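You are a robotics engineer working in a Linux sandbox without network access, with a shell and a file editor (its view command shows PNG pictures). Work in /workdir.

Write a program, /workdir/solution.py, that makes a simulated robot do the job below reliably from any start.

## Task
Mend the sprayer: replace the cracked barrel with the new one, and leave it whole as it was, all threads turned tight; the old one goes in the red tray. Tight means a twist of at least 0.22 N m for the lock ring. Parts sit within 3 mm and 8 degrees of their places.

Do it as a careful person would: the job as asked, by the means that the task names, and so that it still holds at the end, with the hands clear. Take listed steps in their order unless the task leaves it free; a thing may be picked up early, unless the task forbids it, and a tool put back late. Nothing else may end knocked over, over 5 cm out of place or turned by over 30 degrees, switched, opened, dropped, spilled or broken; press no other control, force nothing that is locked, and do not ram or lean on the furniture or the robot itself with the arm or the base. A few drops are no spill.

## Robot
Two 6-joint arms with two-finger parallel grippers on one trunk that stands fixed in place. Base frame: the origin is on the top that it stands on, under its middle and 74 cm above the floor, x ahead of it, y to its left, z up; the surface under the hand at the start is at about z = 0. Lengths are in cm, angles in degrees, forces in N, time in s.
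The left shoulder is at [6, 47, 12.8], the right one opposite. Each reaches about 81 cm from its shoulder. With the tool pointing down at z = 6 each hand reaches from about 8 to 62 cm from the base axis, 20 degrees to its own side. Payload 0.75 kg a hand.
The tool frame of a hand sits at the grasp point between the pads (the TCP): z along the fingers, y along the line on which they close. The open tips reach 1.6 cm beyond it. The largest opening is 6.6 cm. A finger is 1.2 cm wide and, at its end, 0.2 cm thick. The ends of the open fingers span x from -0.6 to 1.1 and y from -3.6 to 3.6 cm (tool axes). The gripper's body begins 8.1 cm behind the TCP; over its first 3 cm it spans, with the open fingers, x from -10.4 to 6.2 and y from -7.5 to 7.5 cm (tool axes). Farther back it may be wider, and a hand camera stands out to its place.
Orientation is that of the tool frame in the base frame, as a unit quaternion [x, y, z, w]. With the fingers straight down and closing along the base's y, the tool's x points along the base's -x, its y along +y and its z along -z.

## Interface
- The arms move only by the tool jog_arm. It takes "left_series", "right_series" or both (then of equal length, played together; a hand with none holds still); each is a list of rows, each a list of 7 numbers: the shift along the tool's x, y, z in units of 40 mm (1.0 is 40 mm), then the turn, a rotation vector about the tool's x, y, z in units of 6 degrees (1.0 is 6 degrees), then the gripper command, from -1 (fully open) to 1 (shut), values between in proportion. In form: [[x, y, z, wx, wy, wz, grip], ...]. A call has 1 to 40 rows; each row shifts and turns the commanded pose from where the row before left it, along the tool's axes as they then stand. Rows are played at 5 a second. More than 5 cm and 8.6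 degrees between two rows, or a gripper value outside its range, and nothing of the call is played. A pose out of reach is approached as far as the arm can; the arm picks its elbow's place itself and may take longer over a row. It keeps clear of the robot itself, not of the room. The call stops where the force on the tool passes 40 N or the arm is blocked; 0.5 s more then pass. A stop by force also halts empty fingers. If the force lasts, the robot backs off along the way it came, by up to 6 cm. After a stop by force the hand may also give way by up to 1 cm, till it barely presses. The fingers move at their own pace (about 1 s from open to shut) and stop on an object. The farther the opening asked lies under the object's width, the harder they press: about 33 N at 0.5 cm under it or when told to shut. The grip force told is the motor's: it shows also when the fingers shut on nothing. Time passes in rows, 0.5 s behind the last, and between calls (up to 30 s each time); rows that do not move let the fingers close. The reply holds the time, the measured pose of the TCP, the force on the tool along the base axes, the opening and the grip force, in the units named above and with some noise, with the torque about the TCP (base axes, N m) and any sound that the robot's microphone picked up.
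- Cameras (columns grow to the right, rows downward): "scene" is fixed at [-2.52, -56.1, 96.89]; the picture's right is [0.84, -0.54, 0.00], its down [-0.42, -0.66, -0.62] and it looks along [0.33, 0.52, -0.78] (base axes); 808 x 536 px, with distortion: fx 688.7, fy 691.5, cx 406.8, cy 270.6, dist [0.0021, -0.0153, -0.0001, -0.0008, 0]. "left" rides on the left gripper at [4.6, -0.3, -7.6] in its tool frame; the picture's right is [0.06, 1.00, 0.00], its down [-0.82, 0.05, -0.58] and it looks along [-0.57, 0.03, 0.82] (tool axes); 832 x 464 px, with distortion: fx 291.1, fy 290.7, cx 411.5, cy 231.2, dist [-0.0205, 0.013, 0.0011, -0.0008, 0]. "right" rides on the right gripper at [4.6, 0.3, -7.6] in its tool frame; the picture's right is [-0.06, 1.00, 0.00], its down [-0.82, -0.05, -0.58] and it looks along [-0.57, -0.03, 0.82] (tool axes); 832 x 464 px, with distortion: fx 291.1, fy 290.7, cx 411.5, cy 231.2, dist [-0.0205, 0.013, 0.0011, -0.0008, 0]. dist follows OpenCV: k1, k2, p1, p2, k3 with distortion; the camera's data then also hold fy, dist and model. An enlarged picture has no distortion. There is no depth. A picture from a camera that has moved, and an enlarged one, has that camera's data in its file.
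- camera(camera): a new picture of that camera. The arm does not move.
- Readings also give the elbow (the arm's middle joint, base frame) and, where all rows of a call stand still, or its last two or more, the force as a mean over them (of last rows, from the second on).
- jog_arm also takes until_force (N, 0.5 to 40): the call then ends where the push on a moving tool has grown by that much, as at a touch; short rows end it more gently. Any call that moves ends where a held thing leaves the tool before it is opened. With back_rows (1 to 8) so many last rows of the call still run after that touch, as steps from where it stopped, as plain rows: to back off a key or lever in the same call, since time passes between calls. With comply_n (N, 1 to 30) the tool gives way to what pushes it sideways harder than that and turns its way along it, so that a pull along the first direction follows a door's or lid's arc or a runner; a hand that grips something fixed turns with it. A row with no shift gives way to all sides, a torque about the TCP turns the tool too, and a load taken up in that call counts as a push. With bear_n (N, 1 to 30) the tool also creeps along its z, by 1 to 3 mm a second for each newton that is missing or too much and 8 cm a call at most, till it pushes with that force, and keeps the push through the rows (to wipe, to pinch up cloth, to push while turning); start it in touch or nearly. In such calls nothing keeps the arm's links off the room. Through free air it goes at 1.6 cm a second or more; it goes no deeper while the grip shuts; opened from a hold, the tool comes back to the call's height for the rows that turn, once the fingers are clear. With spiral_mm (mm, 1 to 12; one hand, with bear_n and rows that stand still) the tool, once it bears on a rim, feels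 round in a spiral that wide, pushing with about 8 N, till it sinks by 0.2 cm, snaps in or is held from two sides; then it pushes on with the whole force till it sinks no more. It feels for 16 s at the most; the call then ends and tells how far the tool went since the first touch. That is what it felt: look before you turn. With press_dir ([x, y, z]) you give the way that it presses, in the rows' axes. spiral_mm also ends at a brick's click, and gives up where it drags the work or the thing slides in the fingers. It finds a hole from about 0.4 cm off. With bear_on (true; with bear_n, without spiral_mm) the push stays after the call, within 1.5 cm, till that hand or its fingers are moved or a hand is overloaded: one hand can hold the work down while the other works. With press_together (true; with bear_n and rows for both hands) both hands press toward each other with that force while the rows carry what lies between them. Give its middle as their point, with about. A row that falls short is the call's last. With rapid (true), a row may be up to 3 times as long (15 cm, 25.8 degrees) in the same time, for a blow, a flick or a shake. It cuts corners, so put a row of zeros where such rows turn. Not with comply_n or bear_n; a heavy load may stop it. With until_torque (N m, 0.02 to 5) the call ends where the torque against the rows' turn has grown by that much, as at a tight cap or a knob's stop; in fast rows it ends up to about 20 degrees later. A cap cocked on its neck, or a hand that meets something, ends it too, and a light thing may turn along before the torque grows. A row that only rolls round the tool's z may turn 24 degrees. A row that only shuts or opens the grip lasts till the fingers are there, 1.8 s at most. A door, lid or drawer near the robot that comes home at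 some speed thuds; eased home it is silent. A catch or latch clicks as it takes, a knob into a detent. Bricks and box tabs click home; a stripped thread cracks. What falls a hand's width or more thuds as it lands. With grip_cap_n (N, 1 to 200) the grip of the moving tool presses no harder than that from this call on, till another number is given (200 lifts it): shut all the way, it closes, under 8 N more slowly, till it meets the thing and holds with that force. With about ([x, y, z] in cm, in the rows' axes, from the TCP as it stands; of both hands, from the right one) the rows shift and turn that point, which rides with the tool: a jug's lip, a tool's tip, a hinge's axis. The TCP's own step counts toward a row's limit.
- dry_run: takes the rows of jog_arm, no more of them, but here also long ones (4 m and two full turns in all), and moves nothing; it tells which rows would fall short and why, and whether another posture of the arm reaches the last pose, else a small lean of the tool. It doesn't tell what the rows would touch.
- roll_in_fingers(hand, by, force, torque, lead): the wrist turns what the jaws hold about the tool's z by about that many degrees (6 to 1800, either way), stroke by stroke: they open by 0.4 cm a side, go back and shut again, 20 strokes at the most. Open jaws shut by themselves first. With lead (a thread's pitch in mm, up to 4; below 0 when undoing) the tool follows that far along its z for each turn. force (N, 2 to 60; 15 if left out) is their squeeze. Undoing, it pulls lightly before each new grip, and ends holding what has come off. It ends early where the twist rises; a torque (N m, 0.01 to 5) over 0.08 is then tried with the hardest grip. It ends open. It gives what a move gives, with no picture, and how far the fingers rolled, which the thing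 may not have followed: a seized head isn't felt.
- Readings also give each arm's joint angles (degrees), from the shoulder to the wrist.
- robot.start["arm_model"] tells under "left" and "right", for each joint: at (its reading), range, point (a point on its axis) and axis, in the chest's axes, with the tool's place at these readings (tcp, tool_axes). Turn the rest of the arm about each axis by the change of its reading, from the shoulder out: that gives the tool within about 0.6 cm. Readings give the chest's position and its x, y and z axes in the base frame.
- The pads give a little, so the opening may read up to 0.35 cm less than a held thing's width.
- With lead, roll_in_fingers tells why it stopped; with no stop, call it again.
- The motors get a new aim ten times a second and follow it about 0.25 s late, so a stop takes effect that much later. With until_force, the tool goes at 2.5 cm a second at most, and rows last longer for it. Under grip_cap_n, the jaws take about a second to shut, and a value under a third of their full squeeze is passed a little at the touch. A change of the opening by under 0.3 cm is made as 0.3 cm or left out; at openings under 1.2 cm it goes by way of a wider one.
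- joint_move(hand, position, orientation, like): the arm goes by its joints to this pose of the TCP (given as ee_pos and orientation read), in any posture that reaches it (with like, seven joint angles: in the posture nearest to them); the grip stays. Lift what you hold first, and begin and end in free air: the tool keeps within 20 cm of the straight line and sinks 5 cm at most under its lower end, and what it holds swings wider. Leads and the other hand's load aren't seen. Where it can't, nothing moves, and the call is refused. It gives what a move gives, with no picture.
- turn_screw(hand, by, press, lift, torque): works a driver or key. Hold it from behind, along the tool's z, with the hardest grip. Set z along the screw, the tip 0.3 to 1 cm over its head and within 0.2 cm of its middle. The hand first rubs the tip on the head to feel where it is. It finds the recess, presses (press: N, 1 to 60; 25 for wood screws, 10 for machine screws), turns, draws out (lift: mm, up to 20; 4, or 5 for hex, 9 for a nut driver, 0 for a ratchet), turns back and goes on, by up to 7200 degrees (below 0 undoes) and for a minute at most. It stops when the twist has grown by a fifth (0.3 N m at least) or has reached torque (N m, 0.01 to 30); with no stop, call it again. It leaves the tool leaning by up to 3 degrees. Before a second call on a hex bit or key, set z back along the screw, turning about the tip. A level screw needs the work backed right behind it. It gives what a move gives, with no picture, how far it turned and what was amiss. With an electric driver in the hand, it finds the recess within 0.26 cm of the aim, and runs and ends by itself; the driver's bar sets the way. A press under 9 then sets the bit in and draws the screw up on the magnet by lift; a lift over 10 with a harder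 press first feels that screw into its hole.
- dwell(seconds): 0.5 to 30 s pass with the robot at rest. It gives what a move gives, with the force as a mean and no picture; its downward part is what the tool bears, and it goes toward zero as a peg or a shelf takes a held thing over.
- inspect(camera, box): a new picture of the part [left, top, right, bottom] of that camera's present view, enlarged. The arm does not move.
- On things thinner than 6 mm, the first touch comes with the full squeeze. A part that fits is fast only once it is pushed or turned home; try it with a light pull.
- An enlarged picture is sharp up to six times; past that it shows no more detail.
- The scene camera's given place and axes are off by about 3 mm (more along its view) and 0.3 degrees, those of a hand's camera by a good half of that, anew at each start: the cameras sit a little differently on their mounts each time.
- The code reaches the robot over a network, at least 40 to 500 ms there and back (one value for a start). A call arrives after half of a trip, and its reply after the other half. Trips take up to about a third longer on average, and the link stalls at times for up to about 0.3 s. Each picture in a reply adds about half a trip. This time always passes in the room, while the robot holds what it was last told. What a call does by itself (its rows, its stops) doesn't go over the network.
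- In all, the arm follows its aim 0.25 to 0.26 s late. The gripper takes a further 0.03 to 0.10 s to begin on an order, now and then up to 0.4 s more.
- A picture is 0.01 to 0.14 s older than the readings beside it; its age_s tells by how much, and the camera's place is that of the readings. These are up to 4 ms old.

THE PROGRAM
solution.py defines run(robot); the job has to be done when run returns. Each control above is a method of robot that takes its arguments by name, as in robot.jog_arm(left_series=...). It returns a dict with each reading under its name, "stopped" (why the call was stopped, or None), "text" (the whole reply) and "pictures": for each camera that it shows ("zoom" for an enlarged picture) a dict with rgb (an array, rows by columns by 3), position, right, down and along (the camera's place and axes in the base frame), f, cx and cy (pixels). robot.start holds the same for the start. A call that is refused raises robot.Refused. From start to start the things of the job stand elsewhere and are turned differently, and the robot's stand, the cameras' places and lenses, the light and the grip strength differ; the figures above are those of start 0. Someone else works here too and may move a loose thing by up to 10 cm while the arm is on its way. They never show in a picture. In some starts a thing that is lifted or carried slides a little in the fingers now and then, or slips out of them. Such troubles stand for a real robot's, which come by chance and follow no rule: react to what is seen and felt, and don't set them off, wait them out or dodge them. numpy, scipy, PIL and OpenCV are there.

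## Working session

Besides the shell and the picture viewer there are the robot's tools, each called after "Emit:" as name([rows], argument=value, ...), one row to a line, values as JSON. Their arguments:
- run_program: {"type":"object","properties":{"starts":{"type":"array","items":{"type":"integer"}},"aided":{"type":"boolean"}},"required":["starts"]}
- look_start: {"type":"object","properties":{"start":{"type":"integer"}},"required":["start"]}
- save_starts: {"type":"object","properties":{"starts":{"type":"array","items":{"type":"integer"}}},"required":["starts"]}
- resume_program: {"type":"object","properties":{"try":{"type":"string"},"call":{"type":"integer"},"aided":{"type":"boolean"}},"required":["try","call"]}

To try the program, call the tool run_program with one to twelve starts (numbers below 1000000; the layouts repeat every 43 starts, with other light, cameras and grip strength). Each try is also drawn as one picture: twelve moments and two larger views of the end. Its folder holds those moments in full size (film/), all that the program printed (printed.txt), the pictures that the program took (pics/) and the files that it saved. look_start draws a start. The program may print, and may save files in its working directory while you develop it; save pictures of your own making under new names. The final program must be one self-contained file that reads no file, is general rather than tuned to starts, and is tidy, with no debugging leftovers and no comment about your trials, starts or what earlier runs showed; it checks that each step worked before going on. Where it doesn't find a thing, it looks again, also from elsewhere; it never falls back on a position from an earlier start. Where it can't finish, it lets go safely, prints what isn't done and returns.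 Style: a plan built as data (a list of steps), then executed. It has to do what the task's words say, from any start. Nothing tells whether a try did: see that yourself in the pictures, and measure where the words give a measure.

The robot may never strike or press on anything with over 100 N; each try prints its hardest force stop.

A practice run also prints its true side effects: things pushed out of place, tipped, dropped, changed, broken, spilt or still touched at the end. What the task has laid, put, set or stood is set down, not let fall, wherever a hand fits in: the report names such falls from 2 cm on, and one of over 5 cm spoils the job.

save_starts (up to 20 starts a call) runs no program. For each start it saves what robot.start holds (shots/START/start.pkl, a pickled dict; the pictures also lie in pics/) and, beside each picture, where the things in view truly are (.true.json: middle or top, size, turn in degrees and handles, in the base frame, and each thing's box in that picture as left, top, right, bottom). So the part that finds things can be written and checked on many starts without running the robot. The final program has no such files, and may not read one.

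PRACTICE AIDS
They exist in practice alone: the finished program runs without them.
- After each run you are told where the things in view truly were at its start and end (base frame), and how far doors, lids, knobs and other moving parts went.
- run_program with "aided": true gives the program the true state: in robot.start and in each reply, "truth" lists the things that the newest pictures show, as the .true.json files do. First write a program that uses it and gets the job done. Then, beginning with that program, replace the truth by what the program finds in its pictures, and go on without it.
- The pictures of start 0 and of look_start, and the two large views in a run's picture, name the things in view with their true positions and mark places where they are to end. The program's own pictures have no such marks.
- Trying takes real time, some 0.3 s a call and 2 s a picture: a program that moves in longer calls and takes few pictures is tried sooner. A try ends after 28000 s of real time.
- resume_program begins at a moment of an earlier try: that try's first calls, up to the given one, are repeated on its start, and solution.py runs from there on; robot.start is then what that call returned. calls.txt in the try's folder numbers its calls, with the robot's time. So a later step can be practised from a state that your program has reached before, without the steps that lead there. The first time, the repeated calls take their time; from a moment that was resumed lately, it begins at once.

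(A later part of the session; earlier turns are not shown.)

View /workdir/runs/031_start148/film.png

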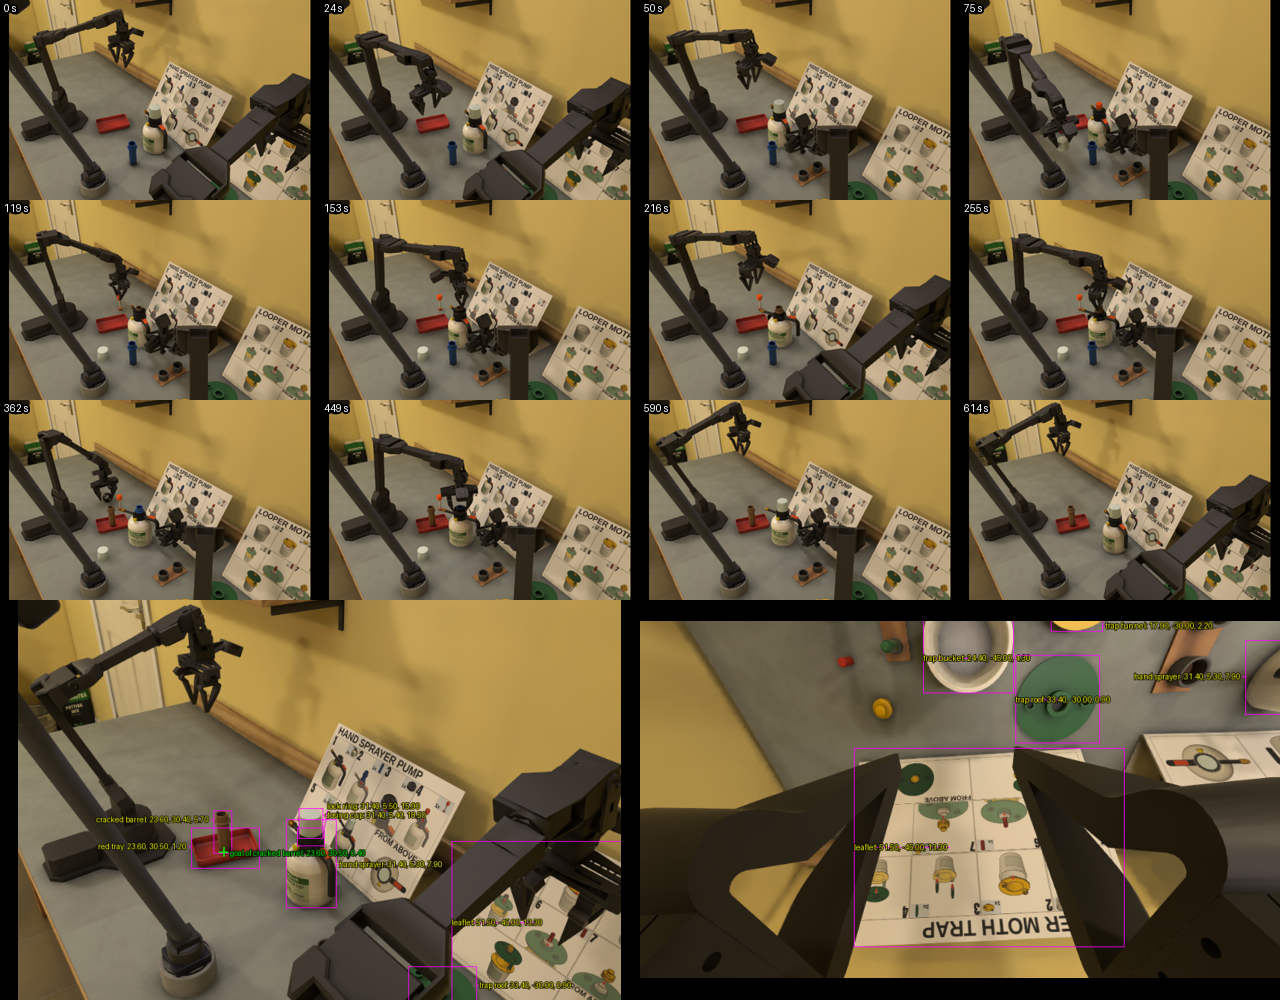

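```bash
cd /workdir/dev && python3 build.py final && cd .. && cat src/a_geom.py src/b_shapes.py src/e_kin.py src/f_bench.py && grep -nE "open\(|truth|pickle|import " solution.py; python3 -m pyflakes solution.py 2>&1 | head
```

```text
1985 lines
"""Replace the cracked barrel of a hand sprayer's pump.

Things are found by drawing their outlines onto the cameras' pictures. The right hand slides the sprayer
to where the left can work on it from above, and steadies it by the handle. The left hand takes the pump
apart, stands the old barrel in the red tray and puts the pump together with the new one. PLAN, at the
end, lists the steps.
"""

import itertools

import cv2
import numpy as np
from scipy import ndimage
from scipy.sparse.csgraph import dijkstra
from scipy.spatial.distance import cdist
from scipy.spatial.transform import Rotation

UP = np.array([0.0, 0.0, 1.0])


# ---------------------------------------------------------------- geometry (cm, degrees)

def vec(*values):
    return np.array(values, float)


def unit(v):
    return v / (np.linalg.norm(v, axis=-1, keepdims=True) + 1e-12)


def length(v):
    return float(np.linalg.norm(v))


def turn(rotation_vector):
    return cv2.Rodrigues(np.radians(np.asarray(rotation_vector, float)))[0]


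def turn_of(matrix):
    return Rotation.from_matrix(matrix).as_rotvec(degrees=True)


def spin(angle):
    return turn([0, 0, angle])


def bearing(v):
    return float(np.degrees(np.arctan2(v[1], v[0])))


def angle_between(a, b):
    return float(np.degrees(np.arctan2(length(np.cross(a, b)), np.dot(a, b))))


def swing(a, b):
    """The shortest rotation that takes direction a to direction b."""
    return turn(unit(np.cross(a, b)) * angle_between(a, b))


class Pose:
    """A place and a set of axes. `a @ b` chains poses, `a(points)` maps points."""

    def __init__(self, p=(0, 0, 0), R=None):
        self.p = np.array(p, float)
        self.R = np.eye(3) if R is None else R

    def __call__(self, points):
        return np.asarray(points, float) @ self.R.T + self.p

    def __matmul__(self, other):
        return Pose(self(other.p), self.R @ other.R)

    def inverse(self):
        return Pose(-self.p @ self.R, self.R.T)

    def shifted(self, step):
        return Pose(self.p + step, self.R)

    def raised(self, height):
        return self.shifted(height * UP)

    def turned(self, angle):
        return Pose(self.p, self.R @ spin(angle))

    def backed(self, distance):
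        return self.shifted(-distance * self.axis)

    def toward(self, other, share):
        return Pose(self.p + share * (other.p - self.p),
                    turn(share * turn_of(other.R @ self.R.T)) @ self.R)

    def gap(self, other):
        return length(other.p - self.p), length(turn_of(other.R @ self.R.T))

    def is_near(self, other, distance, angle):
        return bool(np.less(self.gap(other), (distance, angle)).all())

    @property
    def axis(self):
        return self.R[:, 2]

    @property
    def yaw(self):
        return bearing(self.R[:, 0])

    @property
    def tilt(self):
        return angle_between(self.axis, UP)


def standing(x, y, yaw=0.0, z=0.0):
    return Pose((x, y, z), spin(yaw))


def pointing(heading, pitch=90.0, roll=0.0):
    """Tool axes with the fingers toward `heading`, `pitch` below level, the camera underneath."""
    return spin(heading) @ turn([0, pitch + 90, 0]) @ spin(roll)


# ---------------------------------------------------------------- the shapes of things

class Cone:
    """A solid of revolution from a to b, with a radius at each end."""

    def __init__(self, a, b, ra, rb, paint):
        a, b = vec(*a), vec(*b)
        self.frame = Pose(a, swing(UP, b - a) if length((b - a)[:2]) > 0 else np.eye(3))
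        self.height, self.ra, self.rb, self.paint = length(b - a), ra, rb, paint
        self.slope = (rb - ra) / self.height

    def raised(self, height):
        a, b = self.frame.raised(height)([(0, 0, 0), (0, 0, self.height)])
        return Cone(a, b, self.ra, self.rb, self.paint)

    def outline(self, eye, step):
        """Points on the two rims and on the sides as seen from `eye`, and the directions there."""
        points, along = [], []
        for z, radius in ((0.0, self.ra), (self.height, self.rb)):
            a = np.linspace(0, 2 * np.pi, max(8, int(2 * np.pi * radius / step)), endpoint=False)
            points.append(np.c_[radius * np.cos(a), radius * np.sin(a), z + 0 * a])
            along.append(np.c_[-np.sin(a), np.cos(a), 0 * a])
        e = (eye - self.frame.p) @ self.frame.R
        ratio = (self.ra + self.slope * e[2]) / (length(e[:2]) + 1e-9)
        if abs(ratio) < 1:
            count = max(1, int(self.height / step))
            z = (np.arange(count) + 0.5) * self.height / count
            for a in np.arctan2(e[1], e[0]) + np.arccos(ratio) * vec(-1, 1):
                out = vec(np.cos(a), np.sin(a), 0)
                points.append(np.outer(self.ra + self.slope * z, out) + np.outer(z, UP))
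                along.append(np.tile(unit(self.slope * out + UP), (count, 1)))
        return self.frame(np.vstack(points)), np.vstack(along) @ self.frame.R.T

    def depth(self, eye, rays):
        """How far each ray runs from `eye` till it meets the solid."""
        e, d = (eye - self.frame.p) @ self.frame.R, rays @ self.frame.R
        r, dr = self.ra - 0.005 + self.slope * e[2], self.slope * d[:, 2]
        a = d[:, 0] ** 2 + d[:, 1] ** 2 - dr ** 2
        b = d[:, :2] @ e[:2] - r * dr
        with np.errstate(invalid="ignore", divide="ignore"):
            side = (-b - np.sqrt(b * b - a * (e[:2] @ e[:2] - r * r))) / a
            z = e[2] + side * d[:, 2]
            best = np.where((side > 0) & (z >= 0) & (z <= self.height), side, np.inf)
            for z, radius in ((0.0, self.ra), (self.height, self.rb)):
                t = (z - e[2]) / d[:, 2]
                inside = np.hypot(e[0] + t * d[:, 0], e[1] + t * d[:, 1]) < radius - 0.005
                best = np.where(inside & (t > 0) & (t < best), t, best)
        return best

    def distance(self, points):
        q = (points - self.frame.p) @ self.frame.R
        z = np.clip(q[:, 2], 0, self.height)
        out = np.maximum(np.hypot(q[:, 0], q[:, 1]) - self.ra - self.slope * z, 0)
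        return np.hypot(out, q[:, 2] - z)


class Block:
    """A box between two corners."""

    def __init__(self, low, high, paint):
        self.low, self.high, self.paint = vec(*low), vec(*high), paint

    def outline(self, eye, step):
        points, along = [], []
        for k, direction in enumerate(np.eye(3)):
            size = self.high[k] - self.low[k]
            run = np.arange(step / 2, max(size, step), step).clip(0, size)
            for corner in itertools.product(*zip(self.low, self.high)):
                if corner[k] == self.low[k]:
                    points.append(vec(*corner) + np.outer(run, direction))
                    along.append(np.tile(direction, (len(run), 1)))
        return np.vstack(points), np.vstack(along)

    def depth(self, eye, rays):
        with np.errstate(invalid="ignore", divide="ignore"):
            a, b = (self.low + 0.005 - eye) / rays, (self.high - 0.005 - eye) / rays
        enter, leave = np.minimum(a, b).max(axis=1), np.maximum(a, b).min(axis=1)
        return np.where((enter > 0) & (enter < leave), enter, np.inf)

    def distance(self, points):
        return np.linalg.norm(points - points.clip(self.low, self.high), axis=1)


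def lathe(paint, *profile):
    """Upright cones through (height, radius) pairs; two pairs at one height make a step."""
    return [Cone((0, 0, z0), (0, 0, z1), r0, r1, paint)
            for (z0, r0), (z1, r1) in zip(profile, profile[1:]) if z1 > z0]


def distance_to(shape, pose, points):
    local = (points - pose.p) @ pose.R
    return np.min([solid.distance(local) for solid in shape], axis=0)



# ---------------------------------------------------------------- the robot's build

SHOULDERS = {"left": vec(6, 47, 12.8), "right": vec(6, -47, 12.8)}
MIRRORS = {"left": vec(-1, 1, 1, -1, 1, -1), "right": np.ones(6)}
UPPER_ARM, FOREARM, HAND, ELBOW_BEND = 30.59, 30.0, 19.98, 11.25
JOINT_LOW, JOINT_HIGH = vec(-120, -95, 26, -165, 14, -168), vec(120, 64, 165, 165, 120, 168)
JOINT_STEPS = vec(2.5, 2.5, 3, 6, 6, 10)
OPEN = 6.6
CAMERA_PLACE = vec(4.6, 0, -7.6)

# Balls (x, y, z, radius) that cover the gripper, in its tool frame; a finger's y counts from its pad.
FINGER_BALLS = np.array([(0.1, 0.2, 1.1, 0.6), (0, 0.4, -0.2, 0.85), (0, 0.8, -1.8, 1.15),
                         (0, 1.3, -3.7, 1.6), (0, 2.0, -6.2, 2.2)])
PALM_BALLS = np.array([(4.4, 0, -8.8, 1.9), (-8.0, 0, -10.4, 3.0), (-4.5, 0, -11.5, 2.4), (0, 0, -14.0, 3.6),
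                       (0, 0, -18.0, 3.6)] + [(0, y, -10.4, 3.2) for y in (-4.8, 0, 4.8)])
# What a finger and its mount hide from the hand's camera.
FINGER_HULLS = [np.array([(0.7, 0, 1.6), (-0.6, 0, 1.6), (0.7, 0.2, 1.6), (1.45, 3.0, -3.6),
                          (-2.0, 0.5, -6.5), (-2.0, 3.0, -6.5)]),
                np.array([(1.85, 1.8, -3.8), (1.85, 6.5, -3.8), (-2.0, 1.8, -6.5), (-2.0, 7.0, -6.5)])]
# The edge of a finger as that camera sees it.
FINGER_EDGE = np.array([(1.18, 2.06, -1.0), (0.88, 0.05, 1.6), (-0.1, 0, 1.6), (-0.62, 0, -1.5)])
# The camera post between the arms, and the arms' feet.
TRUNK = [Cone((0, 0, 0), (0, 0, 9.5), 5.3, 4.2, "black"), Cone((0, 0, 8), (-16.5, 0, 56.5), 3.0, 3.0, "black"),
         Cone((-15.5, 0, 56), (-12.5, 0, 73), 4.0, 8.0, "black")]
for _foot in SHOULDERS.values():
    TRUNK += [Cone(_foot * (1, 1, 0), _foot * (1, 1, 0.7), 11.5, 5.0, "black"),
              Block(_foot * (1, 1, 0) - (21, 5.5, 0), _foot * (1, 1, 0) + (0, 5.5, 4.5), "black")]


def mount_error(view, opening):
    """How far a hand's camera sits off its given place, by where the dark fingers show in its view
    (taken in the tool's axes). None if they don't stand out."""
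    along = np.tile(np.diff(FINGER_EDGE, axis=0), (8, 1))
    shares = np.linspace(0.12, 0.88, 8).repeat(3)[:, None]
    points = np.tile(FINGER_EDGE[:-1], (8, 1)) + shares * along + (0, opening / 2, 0)
    points, along = np.vstack([points, points * (1, -1, 1)]), np.vstack([along, along * (-1, 1, -1)])
    normals = unit(view.project(points + 0.01 * along) - view.project(points))[:, ::-1] * (-1, 1)
    error = np.zeros(3)
    for step, count, gap in ((0.15, 6, 3.0), (0.05, 3, 1.5), (0.015, 3, 1.0)):
        trials = error + step * np.array(list(itertools.product(range(-count, count + 1), repeat=3)))
        pixels = view.project(points - trials[:, None])
        steps = (view.sample(pixels + gap * normals) - view.sample(pixels - gap * normals))[..., 0]
        scores = np.sqrt(steps.clip(0)).mean(axis=1)
        error = trials[scores.argmax()]
    return error if scores.max() > 0.33 else None


def about(axis, angles):
    """Rotations about y (axis 1) or z (axis 2), one for each angle."""
    i, j = (axis + 1) % 3, (axis + 2) % 3
    R = np.tile(np.eye(3), (len(angles), 1, 1))
    R[:, i, i] = R[:, j, j] = np.cos(np.radians(angles))
    R[:, j, i] = np.sin(np.radians(angles))
    R[:, i, j] = -R[:, j, i]
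    return R


def links(side, postures):
    """Top of the upper arm, elbow, wrist, TCP and tool axes for rows of six joint angles."""
    q = np.atleast_2d(postures).T
    swung = about(2, q[0])
    top = SHOULDERS[side] + UPPER_ARM * (swung @ about(1, q[1]))[:, :, 2]
    elbow = SHOULDERS[side] + UPPER_ARM * (swung @ about(1, q[1] + ELBOW_BEND))[:, :, 2]
    forearm = swung @ about(1, q[1] + q[2])
    wrist = elbow + FOREARM * forearm[:, :, 2]
    axes = forearm @ about(2, q[3]) @ about(1, q[4]) @ about(2, q[5])
    return top, elbow, wrist, wrist + HAND * axes[:, :, 2], axes


def tool_at(side, posture):
    tcp, axes = links(side, posture)[3:]
    return Pose(tcp[0], axes[0])


def posture_for(side, tool):
    """Joint angles that reach a pose, or None. The wrist is always bent the same way,
    so that it never has to pass its dead point."""
    wrist = tool.p - HAND * tool.axis - SHOULDERS[side]
    cosine = (wrist @ wrist - UPPER_ARM ** 2 - FOREARM ** 2) / (2 * UPPER_ARM * FOREARM)
    if abs(cosine) > 1:
        return None
    bend = np.arccos(cosine)
    lean = (np.arctan2(length(wrist[:2]), wrist[2])
            - np.arctan2(FOREARM * np.sin(bend), UPPER_ARM + FOREARM * np.cos(bend)))
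    arm = vec(bearing(wrist), np.degrees(lean) - ELBOW_BEND, np.degrees(bend) + ELBOW_BEND)
    M = (spin(arm[0]) @ turn([0, arm[1] + arm[2], 0])).T @ tool.R
    hand = vec(bearing(M[:, 2]), np.degrees(np.arccos(np.clip(M[2, 2], -1, 1))), bearing(M[2] * (-1, 1, 0)))
    posture = np.r_[arm, hand]
    return posture if (posture > JOINT_LOW).all() and (posture < JOINT_HIGH).all() else None


def postures_for(side, tools):
    """The postures through a row of poses, or None if the arm can't go smoothly through them all."""
    postures = []
    for tool in tools:
        posture = posture_for(side, tool)
        if posture is None or postures and np.abs(posture - postures[-1]).max() > 50:
            return None
        postures.append(posture)
    return np.array(postures)


def strain(postures):
    """How near a row of postures comes to the joints' limits, and how twisted it is."""
    margins = np.minimum(postures - JOINT_LOW, JOINT_HIGH - postures)
    return float(((15 - margins).clip(0).sum(axis=1) / 10 + np.abs(postures[:, 3:6:2]).sum(axis=1) / 300).max())


def lifted(side, posture, height, drawn_in):
    """A posture with the hand at least so high, and drawn toward the shoulder as far as that takes."""
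    tool = tool_at(side, posture)
    inward = unit((SHOULDERS[side] - tool.p) * (1, 1, 0))
    for distance in range(drawn_in, 32, 2):
        found = posture_for(side, tool.raised(max(0, height - tool.p[2])).shifted(distance * inward))
        if found is not None:
            return found
    return posture


def along_corners(corners):
    """Postures on the straight lines from each corner to the next, about 2 cm of the tool's way apart."""
    return np.vstack([np.linspace(a, b, int(np.abs((b - a) / JOINT_STEPS).max()) + 2)
                      for a, b in zip(corners, corners[1:])])


def arm_balls(side, postures, opening, load=()):
    """Balls that cover the arm in each posture: the fingers first, then the load, then the rest."""
    top, elbow, wrist, tcp, axes = links(side, postures)
    finger = FINGER_BALLS + (0, opening / 2, 0, 0)
    local = np.vstack([finger, finger * (1, -1, 1, 1), np.reshape(load, (-1, 4)), PALM_BALLS])
    hand = tcp[:, None] + local[:, :3] @ axes.transpose(0, 2, 1)
    shares = np.linspace(0, 1, 7)[None, :, None]
    forearm = wrist[:, None] + shares * (elbow - wrist)[:, None]
    upper = top[:, None] + shares * (SHOULDERS[side] - top)[:, None]
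    centres = np.concatenate([hand, forearm, upper], axis=1)
    radii = np.r_[local[:, 3], 3.6, 4.4, 4.4, 3.8, 3.8, 4.4, 5.4, 4.6, [3.6] * 6]
    return np.concatenate([centres, np.broadcast_to(radii[:, None], centres.shape[:2] + (1,))], axis=2)


# ---------------------------------------------------------------- what is known of the table

CORNER = vec(-10, -75, 0)
GRID = CORNER + np.stack(np.meshgrid(np.arange(86), np.arange(151), [0], indexing="ij"), axis=-1)[:, :, 0]
GRID_X, GRID_Y = GRID[..., 0], GRID[..., 1]
TABLE_TOP = (GRID_X > -7) & (GRID_X < 61) & (GRID_Y > -68)
UNSEEN, BARE, CLUTTER, WHITE = range(4)
GROUND_HEIGHTS = vec(2.5, 0.0, 4.4, 9.0)
LEAFLET_SLOPE, LEAFLET_HEIGHT, HEADROOM, SHELF_HEIGHT = 1.8, 27.5, 42, 51


def cells(points):
    """Indices of the grid cells under some points."""
    at = np.rint(np.asarray(points)[..., :2] - CORNER[:2]).astype(int)
    return at[..., 0].clip(0, GRID.shape[0] - 1), at[..., 1].clip(0, GRID.shape[1] - 1)


def covers(placed, view, points):
    """Which points are, in a view, in line with one of some placed shapes."""
    depths = cast(placed, view.pose.p, unit(points - view.pose.p).reshape(-1, 3))[0]
    return np.isfinite(depths).reshape(points.shape[:-1])


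def shows_paint(tones, shown, name):
    """Which cells have about the tones of a paint, counted from those of the table round them."""
    plain = (shown & (np.linalg.norm(tones, axis=2) < 0.13)).astype(np.float32)
    tones = tones - cv2.blur(tones * plain[..., None], (17, 17)) / (cv2.blur(plain, (17, 17))[..., None] + 0.02)
    paint = vec(*PAINTS[name])
    return ((np.linalg.norm((tones - paint) * (0.7, 1, 1), axis=2) < 0.1 + 0.35 * length(paint))
            & (tones @ paint > 0.3 * paint @ paint))


def best(fits, count=1):
    return sorted(fits, key=lambda fit: -fit.merit)[:count]


class Bench:
    """The places of the things of the job, the heights of the parts `fitted` in the sprayer, where `lost`
    parts last were, and a map of whatever else is on the table. Behind `back`, past the farthest thing,
    leaflets may lean and shelves may hang."""

    def __init__(self):
        self.places, self.lost = {}, {}
        self.fitted = {part: part.seat for part in ASSEMBLED}
        self.charts = {"scene": np.zeros(GRID_X.shape, int), "hand": np.zeros(GRID_X.shape, int)}
        self.back = 35.0
        self.redraw()

    def shape(self, thing):
        if thing is not SPRAYER:
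            return thing.shape
        return SPRAYER.shape + [solid.raised(height) for part, height in self.fitted.items() for solid in part.shape]

    def placed(self, *but):
        return [(self.shape(thing), pose) for thing, pose in self.places.items() if thing not in but]

    def note(self, thing, pose):
        self.places[thing] = pose
        self.lost.pop(thing, None)
        far = pose(thing.middle)[0] + thing.radius + 2.5
        if far > self.back + 0.5:
            self.back = far
            self.redraw()

    def lose(self, part):
        if part in self.places:
            self.lost.setdefault(part, self.places.pop(part))

    def last_pose(self, thing):
        return self.lost.get(thing) or self.places.get(thing)

    def weigh(self, view, thing, fit):
        """Take from a fit's merit what speaks against it: a part that floats or is sunk in the table,
        and any thing that is far from where it last was, or is turned over."""
        middle, before, doubt = fit.pose(thing.middle), self.last_pose(thing), 0.0
        if isinstance(thing, Part):
            distance = length(middle - view.pose.p)
            doubt += ((middle[2] - thing.level(fit.pose.tilt) + 0.005 * distance) / (0.3 + 0.09 * distance)) ** 2
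        if before:
            doubt += min(0.009 * length((middle - before(thing.middle))[:2]), 0.2)
            doubt += 0.05 * (angle_between(fit.pose.axis, before.axis) > 45)
        fit.merit *= np.exp(-doubt)
        return fit

    def open_ground(self, view):
        """The cells that a view shows from high enough, with no known thing before them."""
        covered = ndimage.binary_dilation(covers(self.placed() + [(TRUNK, Pose())], view, GRID), np.ones((3, 3)), 2)
        return view.shows(GRID) & (unit(GRID - view.pose.p)[..., 2] < -0.45) & ~covered

    def table_tone(self, view):
        """The tones of the bare table in a view, or None if too little of it shows."""
        middle = self.open_ground(view) & TABLE_TOP & (GRID_X < self.back) & (GRID_Y > -30)
        return np.median(view.sample(view.project(GRID))[middle], axis=0) if middle.sum() > 80 else None

    def chart(self, view, source):
        table = self.table_tone(view)
        if table is None:
            return
        bright, red, blue = np.moveaxis(cv2.medianBlur(view.sample(view.project(GRID)) - table, 3), -1, 0)
        tint = np.hypot(red, blue)
        white = (tint < 0.25) & (bright > 0.02) & (bright + 2 * red > 0.11)
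        bare = (tint < 0.06) & (bright > -0.3) & ~white
        solid = ndimage.binary_opening(~bare, np.ones((2, 2)))
        seen = self.open_ground(view)
        self.charts[source][seen] = np.where(solid, np.where(white, WHITE, CLUTTER), BARE)[seen]
        self.redraw()

    def redraw(self):
        self.ground = np.where(self.charts["scene"] != UNSEEN, self.charts["scene"], self.charts["hand"])
        self.ground[(self.ground == WHITE) & (GRID_X > self.back)] = CLUTTER
        leaflets = (LEAFLET_SLOPE * (GRID_X - self.back)).clip(0, LEAFLET_HEIGHT)
        heights = np.maximum(GROUND_HEIGHTS[self.ground], leaflets)
        heights[~TABLE_TOP & (GRID_X > 0)] = HEADROOM
        self.room = ndimage.distance_transform_edt(np.arange(HEADROOM) + 0.5 > heights[..., None]) - 0.5
        usable = TABLE_TOP & (GRID_X <= self.back)
        self.bare_within = ndimage.distance_transform_edt(usable & (self.ground == BARE))
        self.free_within = ndimage.distance_transform_edt(usable & (self.ground <= BARE))

    def distances(self, points, but=()):
        """How far each point is from the known things and the robot's trunk."""
        flat = points.reshape(-1, 3)
        each = [distance_to(shape, pose, flat) for shape, pose in self.placed(*but) + [(TRUNK, Pose())]]
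        return np.min(each, axis=0).reshape(points.shape[:-1])

    def room_at(self, points):
        """How far each point is from the table, from a shelf and from what is only charted."""
        indices = np.moveaxis(points - CORNER - 0.5 * UP, -1, 0)
        charted = ndimage.map_coordinates(self.room, indices, order=1, mode="nearest")
        shelf = np.linalg.norm((vec(min(self.back + 3, 50), SHELF_HEIGHT) - points[..., ::2]).clip(0), axis=-1)
        return np.min([charted, shelf, points[..., 2]], axis=0)

    def hunt(self, view, thing, within):
        """Search a view for a thing, so far from the camera: where its colour shows, in every way that it can rest."""
        shape, others, table = self.shape(thing), self.placed(thing), self.table_tone(view)
        if table is None:
            return NO_FIT

        def trial(pose):
            edges = Edges(view, shape, pose, others, step=0.6)
            if len(edges) < 10:
                return Fit(pose)
            quality = edges.best_shift(view, 4.0 * view.scale(pose(thing.middle)))[1]
            return self.weigh(view, thing, Fit(pose, quality, edges.share))

        fits = [NO_FIT]
        for height in {thing.ways_to_rest(0, 0)[k](thing.middle)[2] for k in (0, -1)}:
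            points = GRID + height * UP
            shown = view.shows(points) & ~covers([(TRUNK, Pose())], view, points)
            alike = shown & shows_paint(view.sample(view.project(points)) - table, shown, thing.paint)
            marked = alike & TABLE_TOP & (GRID_X < 54) & (np.linalg.norm(GRID - view.pose.p, axis=2) < within)
            mass = cv2.GaussianBlur(marked.astype(float), (0, 0), 2.0) - 1e-5 * np.hypot(GRID_X - 30.1, GRID_Y - 0.3)
            peaks = (mass == ndimage.maximum_filter(mass, 5)) & (mass > 0.07)
            choices = [[pose for pose in thing.ways_to_rest(*spot[:2]) if abs(pose(thing.middle)[2] - height) < 0.1]
                       for spot in GRID[peaks][np.argsort(-mass[peaks])[:30]]]
            choices.sort(key=lambda poses: -max(trial(pose).merit for pose in poses[::5]))
            for start in best([trial(pose) for poses in choices[:6] for pose in poses], 6):
                fit = fit_outline(view, shape, start.pose, start.pose(thing.middle), (4, 0.4, 1.5, 15), 4.0, others)
                covered = shown & covers([(shape, fit.pose)], view, points)
                if (alike & covered).sum() > 0.12 * covered.sum():
                    fits.append(self.weigh(view, thing, fit))
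        return best(fits)[0]
9:import itertools
11:import cv2
12:import numpy as np
13:from scipy import ndimage
14:from scipy.sparse.csgraph import dijkstra
15:from scipy.spatial.distance import cdist
16:from scipy.spatial.transform import Rotation
1039:    def open(self, opening=OPEN):
1360:            arm.open(opening_for(part))
1421:        arm.open(opening_for(part))
1533:        self.right.open(HANDLE_OPENING)
1555:            self.right.open(HANDLE_OPENING)
1685:        self.left.open()
1933:                arm.open()
python3.13: No module named pyflakes
```

```bash
cd /workdir
md5sum solution.py
```

```text
1c872f3e95c92c4d2a9574f23954fdf3  solution.py
```

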